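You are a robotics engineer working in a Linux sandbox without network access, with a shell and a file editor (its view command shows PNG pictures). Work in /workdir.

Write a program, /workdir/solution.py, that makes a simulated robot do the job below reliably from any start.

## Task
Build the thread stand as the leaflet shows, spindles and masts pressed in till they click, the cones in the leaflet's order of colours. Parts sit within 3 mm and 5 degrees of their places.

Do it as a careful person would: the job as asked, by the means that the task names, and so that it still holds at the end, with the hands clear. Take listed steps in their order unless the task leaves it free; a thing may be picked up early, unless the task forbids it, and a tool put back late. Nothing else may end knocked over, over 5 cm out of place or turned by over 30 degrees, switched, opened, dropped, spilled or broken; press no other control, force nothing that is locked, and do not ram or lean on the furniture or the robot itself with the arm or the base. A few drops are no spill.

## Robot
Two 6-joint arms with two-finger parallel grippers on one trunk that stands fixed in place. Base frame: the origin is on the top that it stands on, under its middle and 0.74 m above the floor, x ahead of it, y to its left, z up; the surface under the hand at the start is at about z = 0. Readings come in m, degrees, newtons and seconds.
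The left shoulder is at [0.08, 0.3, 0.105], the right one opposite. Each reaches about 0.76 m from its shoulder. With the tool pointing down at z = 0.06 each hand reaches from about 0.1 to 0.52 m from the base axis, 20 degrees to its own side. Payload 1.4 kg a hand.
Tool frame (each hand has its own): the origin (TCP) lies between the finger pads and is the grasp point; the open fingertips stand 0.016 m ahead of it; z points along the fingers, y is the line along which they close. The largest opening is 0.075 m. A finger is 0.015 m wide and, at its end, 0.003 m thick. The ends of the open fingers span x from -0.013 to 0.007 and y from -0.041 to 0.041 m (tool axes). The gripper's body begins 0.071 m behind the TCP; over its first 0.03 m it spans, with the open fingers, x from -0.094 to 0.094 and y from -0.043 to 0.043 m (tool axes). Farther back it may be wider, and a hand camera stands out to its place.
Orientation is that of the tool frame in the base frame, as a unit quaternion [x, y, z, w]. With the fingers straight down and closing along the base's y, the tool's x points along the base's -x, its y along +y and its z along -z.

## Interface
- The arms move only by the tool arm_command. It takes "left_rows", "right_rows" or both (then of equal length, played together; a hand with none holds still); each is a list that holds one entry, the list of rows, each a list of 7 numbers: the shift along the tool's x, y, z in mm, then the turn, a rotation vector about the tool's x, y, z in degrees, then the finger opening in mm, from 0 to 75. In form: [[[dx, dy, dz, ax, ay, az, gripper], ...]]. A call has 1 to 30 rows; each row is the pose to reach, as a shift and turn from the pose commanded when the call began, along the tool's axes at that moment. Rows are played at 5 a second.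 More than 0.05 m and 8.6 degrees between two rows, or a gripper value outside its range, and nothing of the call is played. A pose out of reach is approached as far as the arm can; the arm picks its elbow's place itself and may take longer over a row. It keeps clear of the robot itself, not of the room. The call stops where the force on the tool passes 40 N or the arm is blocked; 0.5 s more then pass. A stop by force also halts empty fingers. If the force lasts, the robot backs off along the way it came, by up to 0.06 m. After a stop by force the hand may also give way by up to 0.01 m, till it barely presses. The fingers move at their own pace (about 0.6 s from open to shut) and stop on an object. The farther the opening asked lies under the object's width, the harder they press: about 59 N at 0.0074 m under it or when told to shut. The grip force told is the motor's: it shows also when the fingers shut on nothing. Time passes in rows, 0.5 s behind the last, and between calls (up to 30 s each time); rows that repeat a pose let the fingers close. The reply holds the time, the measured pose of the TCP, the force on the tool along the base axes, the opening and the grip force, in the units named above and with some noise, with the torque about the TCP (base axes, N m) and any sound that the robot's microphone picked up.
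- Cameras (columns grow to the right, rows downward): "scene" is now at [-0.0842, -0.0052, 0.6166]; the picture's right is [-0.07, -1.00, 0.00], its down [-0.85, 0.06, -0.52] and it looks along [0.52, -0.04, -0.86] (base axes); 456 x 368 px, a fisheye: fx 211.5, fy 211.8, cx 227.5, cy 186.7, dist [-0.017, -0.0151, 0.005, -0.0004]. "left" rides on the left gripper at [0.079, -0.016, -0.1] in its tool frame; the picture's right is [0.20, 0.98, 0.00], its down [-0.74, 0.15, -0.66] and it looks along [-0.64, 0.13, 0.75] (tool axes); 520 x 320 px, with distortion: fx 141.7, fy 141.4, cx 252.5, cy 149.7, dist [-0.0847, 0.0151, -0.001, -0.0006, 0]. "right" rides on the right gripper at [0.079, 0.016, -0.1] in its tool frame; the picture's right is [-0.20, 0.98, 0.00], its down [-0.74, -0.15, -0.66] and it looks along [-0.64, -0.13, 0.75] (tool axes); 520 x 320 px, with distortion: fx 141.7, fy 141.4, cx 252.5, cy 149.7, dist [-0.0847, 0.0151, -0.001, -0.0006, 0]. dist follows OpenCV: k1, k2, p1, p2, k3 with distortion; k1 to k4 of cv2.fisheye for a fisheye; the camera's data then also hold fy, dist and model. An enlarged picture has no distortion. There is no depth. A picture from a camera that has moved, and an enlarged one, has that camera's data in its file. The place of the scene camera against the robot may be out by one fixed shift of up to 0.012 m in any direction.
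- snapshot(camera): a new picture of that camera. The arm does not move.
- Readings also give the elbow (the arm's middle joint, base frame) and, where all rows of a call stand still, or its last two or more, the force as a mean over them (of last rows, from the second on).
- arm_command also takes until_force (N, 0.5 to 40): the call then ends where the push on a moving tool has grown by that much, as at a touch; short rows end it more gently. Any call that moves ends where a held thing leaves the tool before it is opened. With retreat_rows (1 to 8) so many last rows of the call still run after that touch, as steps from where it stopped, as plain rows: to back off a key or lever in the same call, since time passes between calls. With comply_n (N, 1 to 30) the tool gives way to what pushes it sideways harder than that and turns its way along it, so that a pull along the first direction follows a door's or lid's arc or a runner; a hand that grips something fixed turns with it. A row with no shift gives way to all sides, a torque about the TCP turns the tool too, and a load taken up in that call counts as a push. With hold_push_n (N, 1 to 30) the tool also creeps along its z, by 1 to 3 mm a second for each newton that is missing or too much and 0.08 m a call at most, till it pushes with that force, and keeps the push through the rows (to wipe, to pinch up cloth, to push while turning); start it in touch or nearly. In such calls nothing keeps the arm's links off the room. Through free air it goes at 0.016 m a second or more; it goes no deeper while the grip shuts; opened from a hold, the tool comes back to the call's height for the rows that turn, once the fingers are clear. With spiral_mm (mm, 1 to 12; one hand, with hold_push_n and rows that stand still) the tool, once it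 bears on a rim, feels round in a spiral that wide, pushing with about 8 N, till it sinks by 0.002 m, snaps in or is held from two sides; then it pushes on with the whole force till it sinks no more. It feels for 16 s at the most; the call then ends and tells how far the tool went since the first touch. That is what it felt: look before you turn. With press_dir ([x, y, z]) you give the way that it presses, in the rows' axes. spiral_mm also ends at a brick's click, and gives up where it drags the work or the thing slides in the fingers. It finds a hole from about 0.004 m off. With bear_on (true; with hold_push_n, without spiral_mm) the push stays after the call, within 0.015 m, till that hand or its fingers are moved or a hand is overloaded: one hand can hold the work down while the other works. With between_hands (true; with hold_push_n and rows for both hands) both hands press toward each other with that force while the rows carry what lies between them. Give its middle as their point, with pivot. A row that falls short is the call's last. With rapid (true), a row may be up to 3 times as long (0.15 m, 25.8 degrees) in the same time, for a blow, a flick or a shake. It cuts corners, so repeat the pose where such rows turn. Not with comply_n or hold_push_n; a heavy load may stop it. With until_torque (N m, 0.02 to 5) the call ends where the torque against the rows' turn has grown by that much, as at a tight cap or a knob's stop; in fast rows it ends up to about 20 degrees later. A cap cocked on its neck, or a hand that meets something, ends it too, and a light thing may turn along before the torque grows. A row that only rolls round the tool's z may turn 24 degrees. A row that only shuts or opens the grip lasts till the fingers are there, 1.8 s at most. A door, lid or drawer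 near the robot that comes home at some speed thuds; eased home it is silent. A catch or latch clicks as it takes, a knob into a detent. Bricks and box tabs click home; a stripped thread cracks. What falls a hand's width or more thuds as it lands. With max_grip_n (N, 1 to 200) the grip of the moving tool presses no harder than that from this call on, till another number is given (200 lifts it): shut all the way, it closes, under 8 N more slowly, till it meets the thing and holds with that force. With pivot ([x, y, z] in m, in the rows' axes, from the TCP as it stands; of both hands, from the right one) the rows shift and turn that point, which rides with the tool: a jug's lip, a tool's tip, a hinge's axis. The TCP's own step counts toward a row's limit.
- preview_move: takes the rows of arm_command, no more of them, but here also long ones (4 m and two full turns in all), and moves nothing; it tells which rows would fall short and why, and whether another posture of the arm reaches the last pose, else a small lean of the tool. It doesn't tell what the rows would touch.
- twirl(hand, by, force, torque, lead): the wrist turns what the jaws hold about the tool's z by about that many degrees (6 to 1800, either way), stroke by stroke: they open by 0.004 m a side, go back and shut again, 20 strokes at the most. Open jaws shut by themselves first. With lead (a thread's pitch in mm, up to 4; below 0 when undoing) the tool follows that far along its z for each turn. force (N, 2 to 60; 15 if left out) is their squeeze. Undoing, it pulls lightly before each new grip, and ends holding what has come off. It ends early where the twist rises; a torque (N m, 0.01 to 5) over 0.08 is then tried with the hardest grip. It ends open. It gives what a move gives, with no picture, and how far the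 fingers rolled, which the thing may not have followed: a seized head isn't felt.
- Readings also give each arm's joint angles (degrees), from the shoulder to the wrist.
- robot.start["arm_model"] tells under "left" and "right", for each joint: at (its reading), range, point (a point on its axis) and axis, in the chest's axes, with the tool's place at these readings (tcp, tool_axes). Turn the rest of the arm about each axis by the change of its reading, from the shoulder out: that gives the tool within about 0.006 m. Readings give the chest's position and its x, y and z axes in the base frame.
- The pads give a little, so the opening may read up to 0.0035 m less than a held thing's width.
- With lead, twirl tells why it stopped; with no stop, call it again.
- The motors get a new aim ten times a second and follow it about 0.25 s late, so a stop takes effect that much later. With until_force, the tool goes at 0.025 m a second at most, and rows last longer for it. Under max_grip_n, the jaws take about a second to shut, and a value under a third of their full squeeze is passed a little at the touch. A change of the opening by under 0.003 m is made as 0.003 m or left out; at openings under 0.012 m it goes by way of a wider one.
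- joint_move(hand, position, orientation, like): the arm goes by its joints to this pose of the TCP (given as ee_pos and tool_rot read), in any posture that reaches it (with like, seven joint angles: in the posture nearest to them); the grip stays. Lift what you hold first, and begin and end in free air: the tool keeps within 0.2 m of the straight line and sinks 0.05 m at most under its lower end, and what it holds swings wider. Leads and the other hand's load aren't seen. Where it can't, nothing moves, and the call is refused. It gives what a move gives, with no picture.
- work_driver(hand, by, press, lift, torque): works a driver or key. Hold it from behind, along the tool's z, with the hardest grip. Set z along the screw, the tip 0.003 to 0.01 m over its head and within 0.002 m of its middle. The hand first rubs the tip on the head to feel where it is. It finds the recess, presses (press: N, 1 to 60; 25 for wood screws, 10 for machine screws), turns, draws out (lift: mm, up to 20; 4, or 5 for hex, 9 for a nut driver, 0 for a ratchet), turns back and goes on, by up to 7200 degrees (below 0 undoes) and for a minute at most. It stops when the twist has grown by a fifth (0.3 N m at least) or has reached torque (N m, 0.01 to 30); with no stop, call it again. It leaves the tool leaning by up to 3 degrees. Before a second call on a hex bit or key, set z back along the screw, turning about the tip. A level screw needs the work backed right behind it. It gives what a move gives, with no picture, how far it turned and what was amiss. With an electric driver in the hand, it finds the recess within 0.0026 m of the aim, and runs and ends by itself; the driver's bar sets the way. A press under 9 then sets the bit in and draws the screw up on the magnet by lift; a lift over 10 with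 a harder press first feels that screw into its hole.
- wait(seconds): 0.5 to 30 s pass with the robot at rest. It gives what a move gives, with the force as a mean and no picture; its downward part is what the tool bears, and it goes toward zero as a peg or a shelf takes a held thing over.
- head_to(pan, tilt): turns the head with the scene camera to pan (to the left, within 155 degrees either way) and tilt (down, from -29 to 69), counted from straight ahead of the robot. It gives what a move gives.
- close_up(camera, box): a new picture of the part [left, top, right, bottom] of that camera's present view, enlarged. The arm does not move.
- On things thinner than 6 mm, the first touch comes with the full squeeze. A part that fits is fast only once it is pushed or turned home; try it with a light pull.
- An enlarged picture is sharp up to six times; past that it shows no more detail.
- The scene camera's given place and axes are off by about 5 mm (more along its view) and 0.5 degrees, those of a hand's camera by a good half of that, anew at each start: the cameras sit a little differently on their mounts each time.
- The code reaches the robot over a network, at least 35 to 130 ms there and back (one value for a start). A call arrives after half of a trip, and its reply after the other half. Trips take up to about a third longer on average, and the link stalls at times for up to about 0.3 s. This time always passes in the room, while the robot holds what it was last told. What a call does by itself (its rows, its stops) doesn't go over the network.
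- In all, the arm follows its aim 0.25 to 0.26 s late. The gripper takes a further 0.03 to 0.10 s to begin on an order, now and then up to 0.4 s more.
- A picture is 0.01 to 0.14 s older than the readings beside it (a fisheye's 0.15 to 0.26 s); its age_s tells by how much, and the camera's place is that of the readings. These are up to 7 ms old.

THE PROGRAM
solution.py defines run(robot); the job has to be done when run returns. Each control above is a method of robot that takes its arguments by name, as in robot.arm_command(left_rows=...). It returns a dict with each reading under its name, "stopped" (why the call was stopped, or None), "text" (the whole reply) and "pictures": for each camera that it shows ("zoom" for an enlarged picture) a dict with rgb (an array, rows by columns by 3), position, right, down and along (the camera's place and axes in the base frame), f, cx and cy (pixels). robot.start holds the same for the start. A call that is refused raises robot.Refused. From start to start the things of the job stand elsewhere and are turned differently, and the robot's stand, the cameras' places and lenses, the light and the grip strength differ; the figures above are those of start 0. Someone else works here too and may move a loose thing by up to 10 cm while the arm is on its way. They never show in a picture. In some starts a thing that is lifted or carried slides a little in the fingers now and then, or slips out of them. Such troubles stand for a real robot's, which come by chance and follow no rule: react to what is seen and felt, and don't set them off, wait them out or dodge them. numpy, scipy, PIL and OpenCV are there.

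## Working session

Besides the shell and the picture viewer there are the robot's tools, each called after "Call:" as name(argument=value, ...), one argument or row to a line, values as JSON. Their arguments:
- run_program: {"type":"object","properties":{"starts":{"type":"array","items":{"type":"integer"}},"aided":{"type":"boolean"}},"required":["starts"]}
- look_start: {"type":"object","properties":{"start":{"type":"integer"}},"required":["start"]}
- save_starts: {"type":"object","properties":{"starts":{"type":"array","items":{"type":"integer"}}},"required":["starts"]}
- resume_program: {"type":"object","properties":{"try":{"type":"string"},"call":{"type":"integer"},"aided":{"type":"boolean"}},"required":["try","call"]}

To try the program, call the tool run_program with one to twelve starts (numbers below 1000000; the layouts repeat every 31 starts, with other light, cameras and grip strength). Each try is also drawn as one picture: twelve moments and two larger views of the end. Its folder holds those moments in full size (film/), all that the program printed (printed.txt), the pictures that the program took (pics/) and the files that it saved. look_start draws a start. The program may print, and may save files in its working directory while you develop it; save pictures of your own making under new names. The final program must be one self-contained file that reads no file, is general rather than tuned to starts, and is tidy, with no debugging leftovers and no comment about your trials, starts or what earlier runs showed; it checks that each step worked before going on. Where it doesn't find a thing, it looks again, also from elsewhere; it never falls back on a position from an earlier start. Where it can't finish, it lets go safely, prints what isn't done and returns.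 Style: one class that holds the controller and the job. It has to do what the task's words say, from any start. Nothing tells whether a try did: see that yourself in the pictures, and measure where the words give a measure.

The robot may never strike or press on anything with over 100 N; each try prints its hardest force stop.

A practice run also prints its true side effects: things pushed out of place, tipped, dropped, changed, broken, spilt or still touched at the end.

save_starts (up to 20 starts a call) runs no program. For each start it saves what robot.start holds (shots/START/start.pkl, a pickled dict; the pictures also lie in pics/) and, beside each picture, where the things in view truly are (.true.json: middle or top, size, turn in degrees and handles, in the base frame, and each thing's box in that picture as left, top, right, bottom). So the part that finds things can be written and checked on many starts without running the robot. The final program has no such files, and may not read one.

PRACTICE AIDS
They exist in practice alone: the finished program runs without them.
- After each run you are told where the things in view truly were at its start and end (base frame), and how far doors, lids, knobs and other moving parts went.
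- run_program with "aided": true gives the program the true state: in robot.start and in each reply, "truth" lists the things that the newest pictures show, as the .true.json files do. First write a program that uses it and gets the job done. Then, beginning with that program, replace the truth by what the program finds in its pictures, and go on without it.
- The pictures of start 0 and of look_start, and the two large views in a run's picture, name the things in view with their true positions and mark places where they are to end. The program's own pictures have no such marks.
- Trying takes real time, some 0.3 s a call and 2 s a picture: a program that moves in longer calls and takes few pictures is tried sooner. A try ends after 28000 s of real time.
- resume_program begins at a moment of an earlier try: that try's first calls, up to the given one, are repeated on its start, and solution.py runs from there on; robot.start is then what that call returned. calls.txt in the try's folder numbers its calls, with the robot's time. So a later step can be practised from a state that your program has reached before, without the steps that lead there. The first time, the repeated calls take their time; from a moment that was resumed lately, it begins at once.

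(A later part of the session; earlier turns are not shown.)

```bash
cd /workdir && cat src/70_job.py
```

```text
# ---------------------------------------------------------------- the job

class Hitch(Exception):
    """A step did not go as it should."""


@contextmanager
def forgiving():
    """A hitch ends this block, and the job goes on."""
    try:
        yield
    except Hitch as hitch:
        print(f'trying again: {hitch}')


@contextmanager
def shunning(arm, T):
    """If this block fails for any reason but a slip, later plans prefer other poses than T."""
    try:
        yield
    except Hitch as hitch:
        arm.shunned += [] if 'left the tool' in str(hitch) else [T] * (3 if 'reach' in str(hitch) else 1)
        raise


class Slot:
    """A place for a part: its pose in the base's frame, and how far above it the part engages."""

    def __init__(self, name, kind, T, entry=0.0, colour=None):
        self.name, self.kind, self.T, self.entry, self.colour = name, kind, T, entry, colour or COLOUR_OF[kind]
        self.pressed = self.done = False

    def part(self, base):
        return Thing(self.kind, base @ self.T, colour=self.colour)


def stand_slots(colours):
    """The places on the stand, in the leaflet's order."""
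    steps = [('spindle', SPINDLE_HOLES, -0.016, 0.016), ('holder', SPINDLE_HOLES, 0.0, 0.085),
             ('cone', SPINDLE_HOLES, 0.0045, 0.08), ('mast', MAST_HOLES, -0.016, 0.016)]
    slots = [Slot(f'{kind} {k + 1}', kind, pose(hole + height * UP), entry, colours[k] if kind == 'cone' else None)
             for kind, holes, height, entry in steps for k, hole in enumerate(holes)]
    for slot in slots:
        slot.pressed = slot.colour == 'steel'
    return slots + [Slot('the guide bar', 'bar', pose(0.134 * UP), 0.018)]


def parked_joints(hand):
    return np.array([98.0 * SIDE[hand], 12, 55, 80, 0, 0])


SQUEEZE = {'spindle': 200, 'mast': 200, 'holder': 25, 'cone': 20, 'bar': 40}
Lookout = namedtuple('Lookout', 'hand place yaw')
LOOKOUTS = [Lookout(hand, [x, y, 0.21], yaw) for hand, x, y, yaw in (
    ('right', 0.06, -0.28, 0), ('right', 0.09, -0.15, 70), ('right', -0.12, -0.3, -10), ('right', -0.2, -0.1, 80),
    ('left', 0.09, 0.2, -70), ('left', 0.03, 0.3, 0), ('left', -0.15, 0.4, 30), ('left', -0.2, 0.12, -80))]
ROUNDS, REGRIP, SCENE_DOUBT = 60, 3.0, 0.0012


class Job:
    def __init__(self, robot):
        self.robot = robot
        self.arms = [ArmState(hand, robot.start) for hand in ('right', 'left')]
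        self.scene = self.base = self.bench = self.rack = None
        self.fixtures = HEAD_POST + [arm_links(hand, parked_joints(hand))[0] for hand in SIDE]
        self.loose, self.slots, self.mirages = [], [], []
        self.clicked = False

    # ------------------------------------------------------------ moving

    def call(self, name, **arguments):
        reply = getattr(self.robot, name)(**arguments)
        for arm in self.arms:
            arm.update(reply)
        heard = [line for line in reply['text'].splitlines() if line.startswith('heard')]
        self.clicked |= any('snap' in line or 'click' in line for line in heard)
        return reply

    def play(self, arm, poses, **options):
        """Commands these poses, in rows short enough."""
        path = []
        for before, T in zip([arm.command] + poses, poses):
            distance, angle = gap(before, T)
            count = int(max(distance / 0.045, angle / 8)) + 1
            path += [blend(before, T, (k + 1) / count) for k in range(count)]
        for first in range(0, len(path), 30):
            steps = [inverse(arm.command) @ T for T in path[first:first + 30]]
            rows = [np.r_[1000 * D[:3, 3], np.degrees(rotvec(D[:3, :3])), 1000 * arm.opening].tolist() for D in steps]
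            try:
                reply = self.call('arm_command', **{arm.hand + '_rows': [rows]}, **options)
            except self.robot.Refused as refusal:
                raise Hitch(f'a move was refused: {refusal}')
            arm.command = path[first:first + 30][-1]
            if reply['stopped'] or 'out of reach' in reply['text']:
                self.lose_step()
                arm.halted = True
                if 'left the tool' in reply['text']:
                    arm.held = None
                raise Hitch(f"the {arm.hand} arm stopped: {reply['stopped'] or 'out of reach'}")

    def follow(self, arm, poses):
        """Takes the tool through these true poses; each joint's command leads by its friction and its load."""
        q, commands = arm.q, []
        lead = joints_for(arm.hand, arm.command) - bearing(arm, q)
        for T in poses:
            before, q = q, arm.joints_to(T)
            lead = np.clip(np.clip(lead, -FRICTION, FRICTION) + 4 * (q - before), -FRICTION, FRICTION)
            commands.append(tool_pose(arm.hand, bearing(arm, q) + lead))
        self.play(arm, commands + commands[-1:])

    def glide(self, arm, T, step=0.012):
        """Goes straight to T."""
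        start = arm.tool
        distance, angle = gap(start, T)
        count = int(max(distance / step, angle / 4)) + 1
        self.follow(arm, [blend(start, T, (k + 1) / count) for k in range(count)])

    def travel(self, arm, T):
        """Goes to T round whatever is in the way."""
        if not arm.in_step:
            self.regain_step(arm)
        points = hand_points(arm.hand, round(1000 * max(arm.width, arm.opening)))
        if arm.held:
            points = np.vstack([points, apply(arm.held.T, arm.held.surface(0.008))])
        path = route(arm.hand, arm.tool, T, points, self.obstacles())
        self.follow(arm, [tool_pose(arm.hand, q) for q in path[1:]])

    def settle(self, arm, T, points, tolerance):
        """Brings these points of the tool where pose T has them, moving as few joints as will do."""
        boost, last = np.zeros(6), np.zeros(6)
        weights = np.r_[np.tile([2 / tolerance, 2 / tolerance, 1000], len(points)), 170, 170, 125]
        for _ in range(8):
            now = arm.tool
            misses, twist = apply(T, points) - apply(now, points), difference(T, now)[3:]
            if (np.linalg.norm(misses[:, :2], axis=1).max() < tolerance and abs(misses[:, 2]).max() < 0.003
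                    and np.linalg.norm(twist) < np.radians(1)):
                return
            _, origins, axes = arm_chain(arm.hand, arm.q)
            J = np.vstack([joint_twists(origins, axes, p)[:3] for p in apply(now, points)] + [axes.T])
            J, wanted, options = np.radians(J) * weights[:, None], np.r_[misses.ravel(), twist] * weights, []
            for use in np.array(list(product((True, False), repeat=6))[:-1]):
                step = np.zeros(6)
                step[use] = np.linalg.lstsq(J[:, use], wanted, rcond=None)[0]
                options.append((((J @ step - wanted) ** 2).sum() + ((J * JERK)[:, use] ** 2).sum(), step))
            step = min(options, key=lambda option: option[0])[1]
            way, before = np.sign(step), arm.q
            boost = np.where(way == last, boost, 0)
            idle = np.clip(joints_for(arm.hand, arm.command) - bearing(arm, before), -0.7 * FRICTION, 0.7 * FRICTION)
            q = bearing(arm, before) + np.where(way != 0, step + way * (FRICTION + boost), idle)
            self.play(arm, [tool_pose(arm.hand, np.clip(q, JOINT_LOW, JOINT_HIGH))])
            boost, last = boost + 0.12 * ((arm.q - before) * way < 0.5 * abs(step)), way

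    def set_fingers(self, arm, opening, **options):
        arm.opening = opening
        self.play(arm, [arm.command], **options)

    def lose_step(self):
        """A stop or a joint move sets the commanded poses of both arms to about the measured ones."""
        for arm in self.arms:
            arm.command, arm.in_step = arm.read.copy(), False

    def regain_step(self, arm):
        """A joint move on the spot makes this arm's commanded pose exactly known again."""
        T = shifted(arm.read, 0.002 * UP)
        try:
            self.call('joint_move', hand=arm.hand, position=T[:3, 3].tolist(),
                      orientation=Rot.from_matrix(T[:3, :3]).as_quat().tolist())
            self.lose_step()
            arm.command, arm.in_step = T, True
        except self.robot.Refused:
            pass

    def rise(self, arm, height):
        start = arm.tool
        self.follow(arm, [tool_pose(arm.hand, raised(arm.hand, start, h)) for h in np.arange(0.01, height, 0.02)])
        arm.halted = False

    def hover(self, arm, point, yaw, tilt):
        """Goes to a point given in the workplace's frame; the hand leans more where it has to."""
        T = pose(apply(self.bench, point), tool_axes(yaw, tilt))
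        self.travel(arm, tool_pose(arm.hand, raised(arm.hand, T, 0)))
        self.register(arm)

    def park(self, arm):
        T = tool_pose(arm.hand, parked_joints(arm.hand))
        if gap(arm.tool, T)[0] > 0.04:
            self.travel(arm, T)

    # ------------------------------------------------------------ seeing

    def step(self):
        """The empty places of the leaflet's first step that is not done."""
        waiting = [slot for slot in self.slots if not slot.done]
        return [slot for slot in waiting if slot.kind == waiting[0].kind]

    def built(self):
        return [slot.part(self.base) for slot in self.slots if slot.done]

    def things(self, but=None):
        stand = [Thing('base', self.base)] + self.built() if self.base is not None else []
        return [t for t in stand + self.loose + ([self.rack] if self.rack else []) if t is not but]

    def obstacles(self, but=None):
        return self.fixtures + self.things(but)

    def clutter(self, but=None):
        """What hides a lying rod, or might be taken for one."""
        return [t for t in self.obstacles(but) if t.kind not in ('ground', 'base', 'rack')] + [Thing('rim', self.base, BASE_RIM)]

    def floor(self, P):
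        """The height of what things at these places rest on."""
        supports = [Thing('mat', self.bench, [MAT]), Thing('base', self.base)] + ([self.rack] if self.rack else [])
        return np.max([t.box[1, 2] * (t.distance(P * [1, 1, 0] + MAT_Z * UP) < 0.001) for t in supports], axis=0)

    def zoom(self, arm, points, margin=0.0):
        """An enlarged picture of these points, by this arm's camera or, for None, by the scene camera."""
        wide = View(arm.lens, arm.camera_at(arm.q)[0]) if arm else self.scene
        points = np.array([p + d for p in points for d in margin * np.vstack([np.eye(3), -np.eye(3)])])
        points = points[(points - wide.eye) @ wide.T[:3, 2] > 0.5 * np.linalg.norm(points - wide.eye, axis=1)]
        if len(points) == 0:
            return None
        uv = np.clip(wide.project(points), 0, [wide.w, wide.h])
        box = np.r_[np.floor(uv.min(0)), np.ceil(uv.max(0))].astype(int)
        if min(box[2:] - box[:2]) < 8:
            return None
        picture = self.robot.close_up(camera=arm.hand if arm else 'scene', box=box.tolist())['pictures']['zoom']
        view = View(picture, wide.T, arm.white if arm else self.scene.white)
        view.cover = list(HEAD_POST)
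        for other in self.arms:
            solids, links = hand_solids(other.hand, other.width), arm_links(other.hand, other.q + np.degrees(other.x[:6]))
            view.cover += [Thing('robot', other.tool, solids[:7] if other is arm else solids)]
            view.cover += links[:2] if other is arm else links
        return view

    def sight(self, guess, reaches):
        """The base's pose near this guess, as the scene camera sees it, or None."""
        view = self.zoom(None, apply(guess, BASE_CORNERS), 0.015 + reaches[0])
        sighting = view and next(filter(None, (sight_base(view, guess, reach) for reach in reaches)), None)
        if sighting is None or sighting.marks < 3:
            return None

        def misses(x):
            return sighting.misses(self.scene.T, nudged(guess, np.array([x[0], x[1], 0, 0, 0, x[2]])))
        x = least_squares(misses, np.zeros(3), x_scale=0.01, loss='soft_l1', f_scale=0.4).x
        return nudged(guess, np.array([x[0], x[1], 0, 0, 0, x[2]])) if np.median(abs(misses(x))) < 0.5 else None

    def track_base(self, far=False):
        """Finds where the base lies now; with `far` also where it has been moved a long way."""
        base = self.sight(self.base, (0.006, 0.02))
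        if base is None and far:
            base = next(filter(lambda T: T is not None, (self.sight(T, (0.03,)) for T in base_guesses(self.overview()))), None)
        if base is not None:
            self.base = base

    def register(self, arm):
        """Lets the hand's camera see the base, to learn where the hand truly is."""
        reach = min(0.05, 2.5 * np.linalg.norm(arm.doubts(self.base[:3, 3])) + 0.004)
        view = self.zoom(arm, apply(self.base, BASE_TOP), max(0.012, reach))
        if view is None:
            return False
        sighting = sight_base(view, self.base, reach)
        if sighting is None and 0.012 <= reach < 0.025:
            sighting = sight_base(view, self.base, 0.011)
        if sighting is None or not arm.learn(arm.joints_of(view.data), sighting.view.T, sighting.information(self.base)):
            return False
        if arm.white is None:
            arm.white = white_of(sighting.view, self.base)
        return True

    def look_at(self, part, arm=None, margin=0.025):
        """The loose part as it lies now, or None if it is not there. It also shows the arm where its hand is."""
        near, far = arm and self.zoom(arm, part.points(), margin), self.zoom(None, part.points(), 0.02)
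        views, others = [view for view in (near, far) if view], self.things(part)
        if near:
            near.doubts = arm.doubts(part.centre, SCENE_DOUBT)
        found = views and (self.fit_lying_rod if part.view else self.fit_at_rest)(part, views, others)
        if not found:
            return None
        return found.at(shifted(found.T, -arm.adjust(found.centre, -found.drift, SCENE_DOUBT))) if near else found

    def fit_at_rest(self, part, views, others):
        found = fit(part, views, resting_spread(part, 0.005), others)
        if len(views) > 1 and (part.lean > 25 or found.match < 0.45):
            free = fit(fit(part, views, motions(0.007, 7), others), views, motions(0.003, 3), others)
            found = max(found, free, key=lambda f: f.match)
        if len(views) > 1 and part.lean > 25 and found.match < 0.45 and part.kind in ('cone', 'holder'):
            free = fit_anyhow(part, views, others)
            found = free if free.match > 0.47 and min(t.distance(free.centre) for t in others) > 0.004 else found
        if part.kind == 'bar':
            rolled = fit(found.turned([0, 1, 0], np.copysign(90, found.T[2, 0])), views, resting_spread(found, 0.003), others)
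            found = max(found, rolled, key=lambda f: f.match * (0.3 + np.mean([eyelet_share(v, f) for v in views])))
        return found if found.match > LEAST_MATCH[part.kind] else None

    def fit_lying_rod(self, rod, views, others):
        """The rod where the nearest view agrees with the one that it was found in, with its point where that shows."""
< truncated lines 298-632 >
... others)][:1]
            plan = self.plan(part, targets, self.arms)
            if plan and plan.cost < 5:
                return plan
            options.append((plan.cost if plan else NEVER, part, targets, plan))
        for cost, part, targets, plan in sorted(options, key=lambda option: option[0]):
            plan = cost > 9 and self.detour(part, targets, cost) or plan
            plan = (not plan or plan.take.cost > 15) and self.make_room(part) or plan
            if plan:
                return plan
        raise Hitch(f'there is no way to take a {slots[0].kind}')

    # ------------------------------------------------------------ handling

    def approach(self, plan):
        """Brings the open hand near the part and looks at it. Gives the plan for the part as it lies now."""
        arm = plan.arm
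        for _ in range(4):
            arm.opening = arm.loose_opening = plan.take.opening
            with shunning(arm, plan.take.T):
                self.travel(arm, shifted(plan.take.T, plan.take.free))
            self.register(arm)
            before, part = plan.part, self.look_at(plan.part, arm)
            self.replace(before, part)
            if part is None:
                self.mirages.append(before)
                raise Hitch(f'a {before.kind} is not where it was')
            if gap(before.T, part.T)[0] < 0.006 and gap(before.T, part.T)[1] < 7:
                take = plan.take._replace(T=part.T @ inverse(before.T) @ plan.take.T)
                return plan._replace(part=part, take=take)
            plan = self.plan(part, plan.targets, [arm], plan.cost + 6)
            if plan is None:
                raise Hitch(f'a {part.kind} lies otherwise than thought')
        raise Hitch(f'a {part.kind} does not keep still')

    def take(self, plan):
        """Grips the part and lifts it. The fingertips touch the ground beside a lying rod."""
        arm, part, T = plan.arm, plan.part, plan.take.T
        for share in (0.75, 0.15):
            self.glide(arm, shifted(T, share * plan.take.free))
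            if gap(arm.tool, shifted(T, share * plan.take.free))[0] > 0.009:
                arm.halted = True
                raise Hitch(f'something is in the way to the {part.kind}')
        if part.kind in RODS and part.lean > 45:
            self.settle(arm, shifted(T, 0.15 * plan.take.free), np.zeros((1, 3)), 0.0015)
            self.glide(arm, shifted(T, -0.004 * UP), 0.004)
        else:
            self.glide(arm, T, 0.005)
            self.settle(arm, T, np.zeros((1, 3)), 0.0015)
        self.set_fingers(arm, 0.0, max_grip_n=SQUEEZE[part.kind])
        self.replace(part, None)
        arm.presses = 0
        if not 0.5 * plan.grip.width < arm.width < plan.grip.width + 0.005:
            raise Hitch(f'the fingers did not close on the {part.kind}')
        held, grip = inverse(arm.tool) @ part.T, inverse(part.T) @ T
        R = swing(held[:3, :3] @ grip[:3, 1], [0, 1, 0]) @ held[:3, :3]
        arm.held = part.at(pose(apply(held, grip[:3, 3]) * [1, 0, 1] - R @ grip[:3, 3], R))
        self.lift(arm, part, plan.take.carry)

    def in_rack(self, part):
        return bool(self.rack) and part.kind in RODS and self.rack.distance(part.T[:3, 3]) < -0.005

    def lift(self, arm, part, carry):
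        """Lifts the gripped part. A rod that leans in its hole is first set upright, or it would take the rack along."""
        start = arm.tool
        if self.in_rack(part):
            pivot = apply(part.T, 0.008 * UP)
            start = pose(pivot, swing(part.T[:3, 2], UP)) @ pose(-pivot) @ start
            self.glide(arm, start, 0.004)
        self.glide(arm, shifted(start, carry))
        if self.in_rack(part) and self.rack_hangs(part.T[:3, 3]):
            self.glide(arm, start)
            arm.held = None
            raise Hitch(f'the {part.kind} sticks in the rack')

    def rack_hangs(self, socket):
        """Whether the rack is seen lifted at this socket."""
        view, others = self.zoom(None, self.rack.points(), 0.04), self.things(self.rack)
        still = fit(self.rack, [view], resting_spread(self.rack, 0.003), others, 2)
        free = fit(self.rack.at(shifted(self.rack.T, 0.012 * UP)), [view], motions([0.004, 0.004, 0.01], [4, 5, 2]), others)
        return free.match > max(still.match + 0.08, 0.4) and apply(free.T @ inverse(self.rack.T), socket)[2] > socket[2] + 0.012

    def tool_for(self, arm, goal, near):
        """The tool's pose that puts the held part at `goal`, turned about its axis to lie nearest to `near`."""
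        spin = heading((inverse(goal) @ near @ arm.held.T)[:3, 0])
        if arm.held.kind == 'bar':
            spin = 180 * round(spin / 180)
        return goal @ pose([0, 0, 0], turn(UP, spin)) @ inverse(arm.held.T)

    def guiding_points(self, arm):
        return apply(arm.held.T, MAST_HOLES if arm.held.kind == 'bar' else np.zeros((1, 3)))

    def heights_over(self, arm, slot):
        return (apply(arm.tool, self.guiding_points(arm)) - (self.base @ slot.T)[:3, 3])[:, 2]

    def on_pins(self, slot, doubt):
        """The bar's place on the masts' pins as they stand; the masts may lean by about `doubt` degrees."""
        offsets = []
        for hole, mast in zip(apply(self.base, MAST_HOLES), [part for part in self.built() if part.kind == 'mast']):
            spread = motions(np.zeros(3), [0.3 + doubt, doubt, 0], about=hole, centre=mast.centre)
            now = fit(mast, [self.zoom(None, mast.points(), 0.012)], spread, self.things())
            offsets.append(apply(now.T - mast.T, [0, 0, mast.height]) * (now.match > LEAST_MATCH['mast']))
        yaw = (offsets[1] - offsets[0]) @ self.base[:3, 0] / np.ptp(MAST_HOLES[:, 1])
        return nudged(self.base @ slot.T, np.r_[np.mean(offsets, axis=0)[:2], 0, 0, 0, yaw])

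    def shoulder_turn(self, arm, q):
        """The turn of the shoulder alone that lowers the held part, at posture q, by a millimetre."""
        before, after = (apply(tool_pose(arm.hand, q + k * SHOULDER), self.guiding_points(arm)) for k in (0, 1))
        return SHOULDER * 0.001 / (before - after)[:, 2].mean()

    def dip(self, arm, millimetres):
        """Lowers the held part by the shoulder alone: joints that start together do not keep step."""
        before = joints_for(arm.hand, arm.command)
        after = bearing(arm, arm.q) + millimetres * self.shoulder_turn(arm, arm.q) + 1.6 * FRICTION
        self.play(arm, [tool_pose(arm.hand, before + t * SHOULDER * (after - before)) for t in (0.4, 0.7, 1)])

    def aim(self, arm, slot, way, goal):
        """Holds the part, by sight, where a dip will take it into the mouth of `goal`."""
        tolerance = 0.0015 if slot.kind == 'cone' else 0.0007 if slot.kind == 'bar' else 0.0005
        for attempt in range(5):
            self.register(arm)
            if not self.gauge(arm):
                raise Hitch(f'{slot.name} is not to be seen in the fingers')
            q = arm.joints_to(shifted(self.tool_for(arm, goal, way.T), (slot.entry + 0.002) * UP))
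            height = np.clip(1000 * (self.heights_over(arm, slot).mean() - slot.entry), 4.5, 7)
            T, points = arm.tool_at(q - (height - 2) * self.shoulder_turn(arm, q)), self.guiding_points(arm)
            misses = apply(T, points) - apply(arm.tool, points)
            if attempt and np.linalg.norm(misses[:, :2], axis=1).max() < 1.4 * tolerance and abs(misses[:, 2]).max() < 0.003:
                return
            if abs(misses).max() > 0.004:
                self.glide(arm, T)
            self.settle(arm, T, points, tolerance)

    def press(self, arm, slot, way):
        """Pushes a rod straight down, harder and harder, till it clicks."""
        seat, self.clicked = self.tool_for(arm, self.base @ slot.T, way.T), False
        arm.presses += 1
        try:
            for force in range(6, 34, 3):
                height = self.heights_over(arm, slot)[0]
                if self.clicked or height < -0.008 or force > 12 and height > slot.entry - 0.005:
                    break
                q = pushing(arm.hand, arm.joints_to(shifted(seat, height * UP)), arm.held.T[:3, 3], force)
                self.play(arm, [tool_pose(arm.hand, np.clip(q, JOINT_LOW + 0.5, JOINT_HIGH - 0.5))] * 2)
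            self.play(arm, [blend(arm.command, arm.read, t) for t in (0.4, 0.7, 0.9)])
        except Hitch:
            if not (self.clicked and arm.held):
                raise
        return self.clicked

    def insert(self, arm, way):
        """Puts the held part into or onto its place. After a miss it aims anew, and a little to the sides."""
        slot = way.slot
        along = unit((self.base @ slot.T)[:3, 3] * [1, 1, 0] - self.scene.eye * [1, 1, 0])
        across = cross(UP, along)
        for tries, offset in enumerate((0, 0, -along, along, across, -across, -2 * along, 2 * along)):
            if arm.presses > 2:
                arm.held = arm.held.turned([1, 0, 0], 180)
                arm.held.votes, arm.presses = 1.0, 0
                raise Hitch(f'{slot.name} does not click, so it may be upside down')
            self.track_base()
            goal = self.on_pins(slot, 0.1 + 0.1 * tries) if slot.kind == 'bar' else self.base @ slot.T
            goal = shifted(goal, 0.001 * offset)
            self.aim(arm, slot, way, goal)
            seat, self.clicked = self.tool_for(arm, goal, way.T), False
            self.dip(arm, 1000 * (self.heights_over(arm, slot).mean() - slot.entry) + 4.5)
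            self.glide(arm, shifted(seat, (slot.entry - 0.01) * UP), 0.004)
            depth = slot.entry - self.heights_over(arm, slot).max()
            if slot.pressed and depth > 0.0037 and (self.clicked or self.press(arm, slot, way)):
                return
            if not slot.pressed and depth > 0.0055:
                self.glide(arm, shifted(seat, 0.0005 * UP), 0.007)
                if self.heights_over(arm, slot).max() < 0.008:
                    return
            unsure = slot.pressed and (arm.presses > 0 or tries % 3 == 2)
            self.glide(arm, shifted(seat, (slot.entry + (0.025 if unsure else 0.008)) * UP), 0.007)
            if unsure:
                self.gauge(arm, unsure)
        raise Hitch(f'{slot.name} does not go in')

    def back_out(self, arm, slot):
        """Draws the held part straight off the place; one that does not come is to be let go where it is."""
        def depth():
            return slot.entry - self.heights_over(arm, slot).min() if arm.held else -np.inf

        for _ in range(3):
            with forgiving():
                if depth() > -0.004:
                    self.glide(arm, shifted(arm.tool, (depth() + 0.02) * UP), 0.007)
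        if depth() > 0:
            arm.held = None

    def set_down(self, arm, way):
        """Lowers the held part till it rests on the free place."""
        part = arm.held.at(way.T @ arm.held.T)
        self.glide(arm, shifted(way.T, (self.floor(part.centre) - part.box[0, 2] - 0.001) * UP), 0.006)

    def put(self, arm, targets, unsure=True):
        """Brings the held part to one of the targets, and lets it go there."""
        def find_way():
            return self.way_to(targets, arm, Grip(inverse(arm.held.T), arm.width + 0.0015), self.obstacles())

        for _ in range(3):
            way, before = find_way(), arm.held.T
            if way is None:
                raise Hitch(f'the {arm.held.kind} cannot be put down in this grip')
            with shunning(arm, way.T):
                self.travel(arm, shifted(way.T, way.carry))
            self.register(arm)
            self.gauge(arm, unsure)
            if gap(before, arm.held.T)[0] < 0.006 and gap(before, arm.held.T)[1] < 6:
                break
        try:
            with shunning(arm, way.T):
                (self.insert if way.slot.entry else self.set_down)(arm, way)
        except Hitch:
            self.back_out(arm, way.slot)
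            raise
        part, arm.held, way.slot.done = arm.held.at(arm.tool @ arm.held.T), None, True
        self.set_fingers(arm, way.opening)
        self.glide(arm, shifted(arm.tool, way.free))
        if part.kind in RODS and abs(part.lean - 90) < 45:
            self.park(arm)
            part.view = self.zoom(None, part.points(), 0.06)
            self.loose.append(part)

    def carry_out(self, plan):
        """Takes a part and puts it in its place; if that fails with the part in the hand, it is set down."""
        arm = plan.arm
        with forgiving():
            arm.failures += 1
            if arm.failures % 3 == 0:
                arm.forget()
                self.calibrate_arm(arm)
            plan = self.approach(plan)
            with shunning(arm, plan.take.T):
                self.take(plan)
            self.put(arm, plan.targets, not self.in_rack(plan.part))
            arm.failures = 0
        for aside in (False, True, True):
            with forgiving():
                if arm.held:
                    self.rise(arm, 0.04)
                    self.put(arm, [(spot, REGRIP * lying) for lying in (False, True) for spot in self.spots(arm.held, lying)]
                             if aside else plan.targets)
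        self.stand_clear(arm)

    def stand_clear(self, arm):
        """Opens the hand, lifts it off whatever it is at, and takes the arm out of the way."""
        for _ in range(3):
            with forgiving():
                part, arm.held = arm.held and arm.held.at(arm.tool @ arm.held.T), None
                if part:
                    self.glide(arm, shifted(arm.tool, (self.floor(part.centre) - part.box[0, 2]) * UP))
                if arm.opening == 0 or arm.halted:
                    self.set_fingers(arm, arm.loose_opening)
                    self.rise(arm, 0.08)
                return self.park(arm)

    # ------------------------------------------------------------ the whole

    def build(self):
        stuck = 0
        for _ in range(ROUNDS):
            self.track_base(far=True)
            self.survey()
            if not self.inspect():
                continue
            slots = self.step()
            if not slots or stuck > 2:
                return
            try:
                self.seek([slots[0].kind])
                plan = self.choose(slots)
            except Hitch as hitch:
                print(f'looking again: {hitch}')
                self.loose, self.mirages, stuck = [t for t in self.loose if t.kind != slots[0].kind], [], stuck + 1
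                for arm in self.arms:
                    self.stand_clear(arm)
                continue
            self.carry_out(plan)

    def run(self):
        try:
            self.prepare()
            self.build()
        except Hitch as hitch:
            print(f'giving up: {hitch}')
        for arm in self.arms:
            self.stand_clear(arm)
        waiting = [slot.name for slot in self.slots if not slot.done]
        print('not done: ' + ', '.join(waiting or ['the stand']) if waiting or not self.slots else 'the stand is built')


def run(robot):
    Job(robot).run()
```

```bash
cd /workdir && sed -n 296,635p src/70_job.py
```

```text
    def fit_lying_rod(self, rod, views, others):
        """The rod where the nearest view agrees with the one that it was found in, with its point where that shows."""
        found = rested(rod, [views[0], rod.view], self.obstacles(rod), self.clutter(rod))
        if found.match < LEAST_STEEL:
            return None
        spread = motions([0.001, 0.001, 0.0003], [0.3, 0.3, 1])
        found = fit_ends(found, views, spread, others, self.base)
        flipped = found.turned([1, 0, 0], 180)
        votes = rod.votes + sum(taper(view, found, others) - taper(view, flipped, others)
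                                for view in (views if rod.votes else views + [rod.view]))
        found.votes = flipped.votes = abs(votes)
        return found if votes > 0 else fit(flipped, views, spread, others)

    def search(self, overview, arm, kind, colour, count):
        """Looks closely at each patch of the colour in the overview, till `count` such parts are known."""
        part, found = Thing(kind, np.eye(4), colour=colour), []
        printed = [t for t in self.fixtures if t.kind == 'leaflet']
        alike = [t for t in self.things() if t.colour == part.colour or t.kind == 'base' and kind != 'holder']
        area = Thing('area', self.bench, [OWN_AREA])
        for point in patches(overview, part.colour, 0.008, area, printed + alike)[:count + 4] if count > 0 else ():
            if any(t.distance(point) < 0.012 for t in found):
                continue
            view = self.zoom(arm, [point], 1.3 * part.radius + 0.01)
            thing = view and identify(part, view, point, self.things() + found, self.floor)
            if self.credible(thing) and area.distance(thing.centre * [1, 1, 0]) < 0.005 and min(
                    t.distance(thing.centre) for t in self.things() + found + printed) > 0.004:
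                found.append(thing)
            if sum(t.match > 0.5 for t in found) >= count:
                break
        return sorted(found, key=lambda t: -t.match)[:max(count, 0)]

    def overview(self, arm=None):
        return self.zoom(arm, apply(self.bench, OWN_AREA.surface(0.05)))

    def missing(self, kind, colour=None):
        """How many such parts are neither on the stand nor known to lie anywhere."""
        return (sum(slot.kind == kind and colour in (None, slot.colour) for slot in self.slots)
                - sum(thing.kind == kind and colour in (None, thing.colour) for thing in self.things()))

    def search_rack(self, overview):
        """Finds the rack, and the missing rods that stand in it."""
        before, now = self.rack, self.rack and self.look_at(self.rack)
        self.rack = None
        self.rack = now or next(iter(self.search(overview, None, 'rack', None, 1)), before)
        if before and gap(before.T, self.rack.T)[0] > 0.005:
            self.loose = [t for t in self.loose if t.kind not in RODS]
        self.search_places(Thing(kind, self.rack.T @ pose(socket)) for kind, socket in RACK_SOCKETS if self.rack)

    def search_stand(self):
        """Finds missing parts of the present step that have fallen into one of its places."""
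        slots = self.step()
        self.search_places(Thing(slot.kind, shifted(self.base, 0.006 * slot.pressed * UP) @ slot.T, colour=colour)
                           for slot in slots for colour in sorted({s.colour for s in slots}))

    def search_places(self, guesses):
        for part in guesses:
            if self.missing(part.kind, part.colour) > 0 and all(gap(t.T, part.T)[0] > 0.01 for t in self.loose):
                self.loose += filter(self.credible, [self.look_at(part)])

    def glimpses(self, arm):
        """What looks like a missing rod to one camera, as it goes over the workplace piece by piece."""
        rods = [Thing(kind, np.eye(4)) for kind in RODS if self.missing(kind) > 0]
        supports, known, found = self.obstacles(), self.clutter(), []
        for rod, place in product(rods, apply(self.bench, TILES)):
            view = (arm is None or np.linalg.norm(place - arm.tool[:3, 3]) < 0.38) and self.zoom(arm, [place], 0.14)
            for guess in steel_streaks(view, place, rod, known) if view else ():
                now = rested(guess, [view], supports, known)
                now.view = view
                found += [now] if now.match > LEAST_STEEL else []
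            view = arm is None and self.zoom(None, [place, place + rod.height * UP], 0.11)
            for guess in upright_streaks(view, place, rod, self.built() + self.loose, self.floor) if view else ():
                spread = motions([0.005, 0.001, 0.0003], [0.5, 0.5, 0], turn(UP, heading(guess.centre - view.eye)))
                now = fit(guess, [view], spread, self.things(), 2)
                found += [now] if now.match > 0.54 and now.seen > 0.4 else []
        return sorted(found, key=lambda t: -t.match * t.height)

    def search_rods(self, arm):
        """Looks for missing rods that lie or stand about, and checks each from elsewhere with a hand's camera."""
        for rod in self.glimpses(arm)[:6]:
            nearest = sorted(LOOKOUTS, key=lambda out: np.linalg.norm(apply(self.bench, out.place) - rod.centre))
            for lookout in nearest[:3]:
                if self.missing(rod.kind) > 0 and self.credible(rod) and self.apart(rod):
                    other = self.look_out(lookout)
                    if rod.view is None or np.linalg.norm(rod.view.eye - apply(other.tool, other.mount[:3, 3])) > 0.08:
                        now = self.look_at(rod, other, 0.07)
                        if now and self.apart(now):
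                            self.loose.append(now)
                            break
            else:
                self.mirages.append(rod)

    def apart(self, rod):
        """Whether this rod is another than those that are known."""
        return all(t.distance(rod.points(0.01)).mean() > 0.008 for t in self.things() if t.kind in RODS)

    def credible(self, part):
        """Whether this is a part, and not one that a closer look has shown to be none."""
        return part and all(t.kind != part.kind or np.linalg.norm(t.centre - part.centre) > 0.006 for t in self.mirages)

    def survey(self, arm=None):
        """Checks that the loose parts are where they were, and looks for those that are missing."""
        overview = self.overview(arm)
        if overview is None:
            return
        for part in [t for t in self.loose if t.colour != 'steel' and arm is None]:
            now = fit(part, [overview], resting_spread(part, 0.002), self.things(part), 1)
            if now.seen > 0.3 and (now.match < 0.3 or gap(now.T, part.T)[0] > 0.006):
                self.replace(part, self.look_at(part))
        for kind, colour in [('bar', None), ('holder', None)] + [('cone', colour) for colour in THREADS]:
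            self.loose += self.search(overview, arm, kind, colour, self.missing(kind, colour))
        if arm is None:
            if max(map(self.missing, RODS)) > 0:
                self.search_rack(overview)
            self.search_stand()

    def look_out(self, lookout):
        arm, other = sorted(self.arms, key=lambda a: a.hand != lookout.hand)
        self.park(other)
        self.hover(arm, lookout.place, lookout.yaw, 25)
        return arm

    def seek(self, kinds):
        """Looks round, also with the hands' cameras, till no part of these kinds is missing."""
        for lookout in [None] + LOOKOUTS:
            if max(map(self.missing, kinds)) <= 0:
                break
            arm = lookout and self.look_out(lookout)
            if arm:
                self.survey(arm)
            self.search_rods(arm)
        for arm in self.arms:
            self.park(arm)

    def replace(self, part, now):
        self.loose = [t for t in self.loose if t is not part] + ([now] if now else [])

    def inspect(self):
        """Whether the uppermost parts sit in their places. One that is caught out of it counts as loose."""
        done, parts = [slot for slot in self.slots if slot.done], self.built()
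        view = parts and self.zoom(None, np.vstack([part.outline for part in parts]), 0.015)
        for k, (slot, part) in enumerate(zip(done, parts)):
            if any(t.kind != 'bar' and np.linalg.norm((t.T - part.T)[:2, 3]) < 0.012 for t in parts[k + 1:] + self.loose):
                continue
            now = fit(part, [view], motions([0.001, 0.001, 0.003], [2, 2, 0.3]), self.things(), 2)
            if not seated(now, part):
                now = fit(part, [self.zoom(None, part.points(), 0.05)], motions([0.002, 0.002, 0.015], [5, 5, 1]), self.things())
                astray = now.match > 0.5 and not seated(now, part)
                slot.done = not astray and (slot.pressed or seated(now, part) or now.seen < 0.2)
                self.loose += [now] if astray else []
        return all(slot.done for slot in done)

    def gauge(self, arm, unsure=False):
        """Measures how the part lies in the fingers, and where the hand is with it. With `unsure`, a rod may have
        been gripped far from the place that was meant."""
        others, unsure = self.built() if arm.held.kind == 'mast' else [], unsure and arm.held.kind in RODS
        for widen in (1, 3, 8):
            tool = arm.tool
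            part = arm.held.at(tool @ arm.held.T)
            spread = motions(np.array([0.002 * widen, 0.0007, 0.002 * widen]), [0.7, 2.5 * widen, 0.7], tool[:3, :3],
                             tool[:3, 3], part.centre)
            near, far = (self.zoom(camera, part.points(), 0.008 * widen + 0.02 * unsure) for camera in (arm, None))
            if far:
                far.doubts = arm.doubts(part.centre)
            views = [view for view in (near, far) if view]
            found = fit_ends(part, views, spread, others, self.base) if unsure else fit(part, views, spread, others)
            if found.match > (0.4 if part.kind in RODS else 0.26):
                arm.held = found.at(inverse(tool) @ found.T)
                arm.adjust(found.centre, found.drift)
                return True
        return False

    # ------------------------------------------------------------ getting ready

    def calibrate_mount(self, arm):
        """Finds how the camera sits on the hand, by the fingertips against the wall."""
        for yaw in (10, -10, 25):
            yaw *= SIDE[arm.hand]
            self.travel(arm, pose(arm_foot(arm.hand) + turn(UP, yaw) @ [0.3, 0, 0.32], tool_axes(yaw, 78)))
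            view = self.zoom(arm, apply(arm.tool, fingertips(arm.width)), 0.014)
            mount = mount_from_fingertips(View(view.data, arm.given_mount), arm.width)
            if mount is not None:
                arm.mount = mount
                return

    def find_base(self):
        for pan, tilt in ((-5, 55), (15, 55), (-25, 50)):
            self.call('head_to', pan=pan, tilt=tilt)
            self.scene = View(self.robot.snapshot(camera='scene')['pictures']['scene'])
            for guess in base_guesses(self.scene):
                sighting = sight_base(self.zoom(None, apply(guess, BASE_CORNERS), 0.03), guess, 0.04)
                if sighting and sighting.marks >= 9:
                    self.base = level_frame(self.scene.T @ inverse(sighting.view.T) @ guess)
                    self.scene = self.scene.moved(self.base @ inverse(guess) @ sighting.view.T)
                    sighting = sight_base(self.zoom(None, apply(self.base, BASE_CORNERS), 0.015), self.base, 0.006)
                    self.scene = View(self.scene.data, sighting.view.T, white_of(sighting.view, self.base))
                    return
        raise Hitch('the base is not to be seen')

    def read_leaflet(self):
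        leaflet = next(t for t in self.fixtures if t.kind == 'leaflet')
        for points in (apply(leaflet.T, LEAFLET_CONES.reshape(-1, 3)), leaflet.outline):
            order = colour_order(self.zoom(None, points, 0.02), leaflet.T)
            if order:
                return order
        raise Hitch('the colours on the leaflet could not be read')

    def calibrate_arm(self, arm):
        """Shows the base to the hand's camera from several sides."""
        side = SIDE[arm.hand]
        for place, yaw, tilt in (([-0.08, 0.1, 0.2], 25, 25), ([0.0, 0.05, 0.24], 0, 35), ([0.0, -0.03, 0.2], 25, 40),
                                 ([0.05, 0.1, 0.2], -20, 25), ([0.0, 0.3, 0.22], -65, 15)):
            point = np.array(place) * [1, side, 1]
            self.hover(arm, point, heading(apply(self.bench, point) - arm_foot(arm.hand)) + yaw * side, tilt)
        self.park(arm)
        if arm.white is None:
            raise Hitch(f'the {arm.hand} camera does not see the base')

    def prepare(self):
        for arm in self.arms:
            self.rise(arm, 0.2)
            self.calibrate_mount(arm)
            self.park(arm)
        self.find_base()
        self.bench = self.base
        self.fixtures += [Thing('ground', np.eye(4), [Block((-0.3, 1), (-1, 1), (-0.2, 0))]),
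                          Thing('ground', self.bench, [MAT]), Thing('rest', self.bench, BAR_REST),
                          Thing('leaflet', self.bench @ LEAFLET_PLACE, [LEAFLET])]
        self.fixtures += [Thing('leaflet', self.bench @ T, [block]) for T, block in NEIGHBOURS]
        self.slots = stand_slots(self.read_leaflet())
        self.survey()
        for arm in self.arms:
            self.calibrate_arm(arm)
        self.seek(SQUEEZE)

    # ------------------------------------------------------------ choosing

    def lift_for(self, part):
        """The straight way by which a part comes free of what it stands in or on."""
        foot = apply(inverse(self.base), part.T[:3, 3])
        entries = [slot.entry + slot.T[2, 3] - foot[2] for slot in self.slots
                   if slot.kind == part.kind and np.linalg.norm(foot[:2] - slot.T[:2, 3]) < 0.01 and part.lean < 30]
        return max([0.04] + [entry + 0.018 for entry in entries]) * UP

    def way_to(self, targets, arm, grip, obstacles, bound=NEVER):
        """The cheapest way to bring a part in this grip to one of the targets: slots, each with its price."""
        best = None
        for slot, price in sorted(targets, key=lambda target: target[1]):
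            if price >= bound or slot.entry and not grip.camera_below and slot.kind != 'bar':
                continue
            part = slot.part(self.base)
            eased = part.kind == 'holder' and not slot.entry and part.lean < 10
            way = best_way(arm, part, grip.eased() if eased else grip, (slot.entry + 0.018 if slot.entry else 0.04) * UP,
                           obstacles, bound - price, self.scene.eye if slot.entry else None, slot.pressed)
            if way:
                bound = way.cost + price
                best = way._replace(cost=bound, slot=slot)
        return best

    def plan(self, part, targets, arms, bound=NEVER, but=None):
        """The cheapest plan to take the part to one of the targets."""
        best, obstacles, lift = None, self.obstacles(but or part), self.lift_for(part)
        beside = [Thing('ground', t.T, t.solids) if t.kind in ('base', 'rack') and part.lean > 45
                  and t.distance(part.centre) < 0.015 and t.box[1, 2] < part.centre[2] else t for t in obstacles]
        least = min([NEVER] + [price for _, price in targets])
        for grip, arm in product(grips(part.kind), arms):
            left = bound - grip.cost
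            take = left > least and best_way(arm, part, grip, lift, beside, left - least)
            put = take and self.way_to(targets, arm, grip, obstacles, left - take.cost)
            if put:
                bound = grip.cost + take.cost + put.cost
                best = Plan(bound, arm, part, grip, take, put, targets)
        return best

    def free_places(self, part):
        """Level places within easy reach that have the most room round them."""
        others = [t for t in self.obstacles(part) if t.kind != 'ground']
        places = grid(np.arange(-0.28, 0.16, 0.02), np.arange(-0.36, 0.52, 0.02), MAT_Z - BASE_Z).reshape(-1, 3)
        to_edge = abs(Block(*zip(MAT.low[:2], MAT.high[:2]), (-1, 1)).distance(places))
        places = apply(self.bench, places[to_edge > 0.03])
        reach = np.min([abs(np.linalg.norm((places - arm_foot(hand))[:, :2], axis=1) - 0.31) for hand in SIDE], axis=0)
        room = np.min([t.distance(places + 0.01 * UP) for t in others], axis=0)
        parked = [link for hand in SIDE for link in arm_links(hand, parked_joints(hand))]
        in_view = clearances(np.linspace(places, self.scene.eye, 24, axis=1), parked + HEAD_POST, 0.04)
        merit = np.minimum(room, 0.09) - 0.3 * np.maximum(reach - 0.04, 0) + 2 * in_view
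        for _ in range(4):
            place = places[np.argmax(merit)]
            merit[np.linalg.norm(places - place, axis=1) < 0.11] = -1
            yield place

    def spots(self, part, lying):
        """Slots where the part may be set down for a while, lying or standing. A rod on its point will soon lie."""
        poses, entry, turns = [], 0.0, resting_turns(part.kind, heading(self.bench[:3, 1]))
        if part.kind in RODS and not lying:
            poses, entry = [self.rack.T @ pose(at) for kind, at in RACK_SOCKETS if self.rack and kind == part.kind], 0.018
        elif part.kind == 'bar' and not lying:
            poses = [self.bench @ BAR_ON_REST]
        else:
            turns = turns if part.kind == 'bar' else turns[1:] if lying else turns[:1]
            for place, R in product(self.free_places(part), turns + [turn([1, 0, 0], 180)] * (part.kind in RODS)):
                height = self.floor(place) - ((part.corners - part.middle) @ R.T)[:, 2].min()
                poses.append(pose(np.r_[place[:2], height] - R @ part.middle, R))
        others = [t for t in self.obstacles(part) if t.kind not in ('ground', 'rest', 'rack' if entry else '')]
        return [Slot('a free place', part.kind, inverse(self.base) @ T, entry, part.colour) for T in poses
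                if clearances(part.at(T).points()[None], others)[0] > 0.012]

    def detour(self, part, targets, bound):
        """A plan that first sets the part down where it is better to take."""
        best, aside = None, []
        for lying in (False, True):
            onward, limit = targets + aside, bound - REGRIP
            for spot in self.spots(part, lying):
                then = self.plan(spot.part(self.base), onward, self.arms, limit, part)
                if then:
                    aside, limit = aside + [(spot, REGRIP + then.cost)], min(limit, then.cost + 3)
            best = self.plan(part, aside, self.arms, bound) or best
            bound = best.cost if best else bound
        return best

    def make_room(self, part):
        """A plan that takes away a loose thing that lies close beside the part."""
        for other in self.loose:
            if other.kind not in RODS and other is not part and other.distance(part.points(0.01)).min() < 0.03:
                targets = [(spot, REGRIP * lying) for lying in (False, True) for spot in self.spots(other, lying)
                           if spot.part(self.base).distance(part.points(0.01)).min() > 0.05]
                plan = self.plan(other, targets, self.arms, 20)
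                if plan:
                    return plan

    def choose(self, slots):
        """The plan for the next part of this step. What lies on the base is in the way, and goes first."""
        parts = [t for t in self.loose if t.kind == slots[0].kind]
        in_way = [t for t in parts if Thing('base', self.base).distance(t.points()).min() < 0.003 and t.centre[2] > BASE_Z]
        options = []
        for part in sorted(in_way or parts, key=lambda t: (t.lean < 45) == (t.kind == 'cone')):
            others = [t for t in self.loose if t is not part]
            targets = [(slot, 0.0) for slot in slots if slot.colour == part.colour
                       and all(t.distance(slot.part(self.base).points(0.01)).min() > 0.002 for t in others)][:1]
            plan = self.plan(part, targets, self.arms)
            if plan and plan.cost < 5:
                return plan
```

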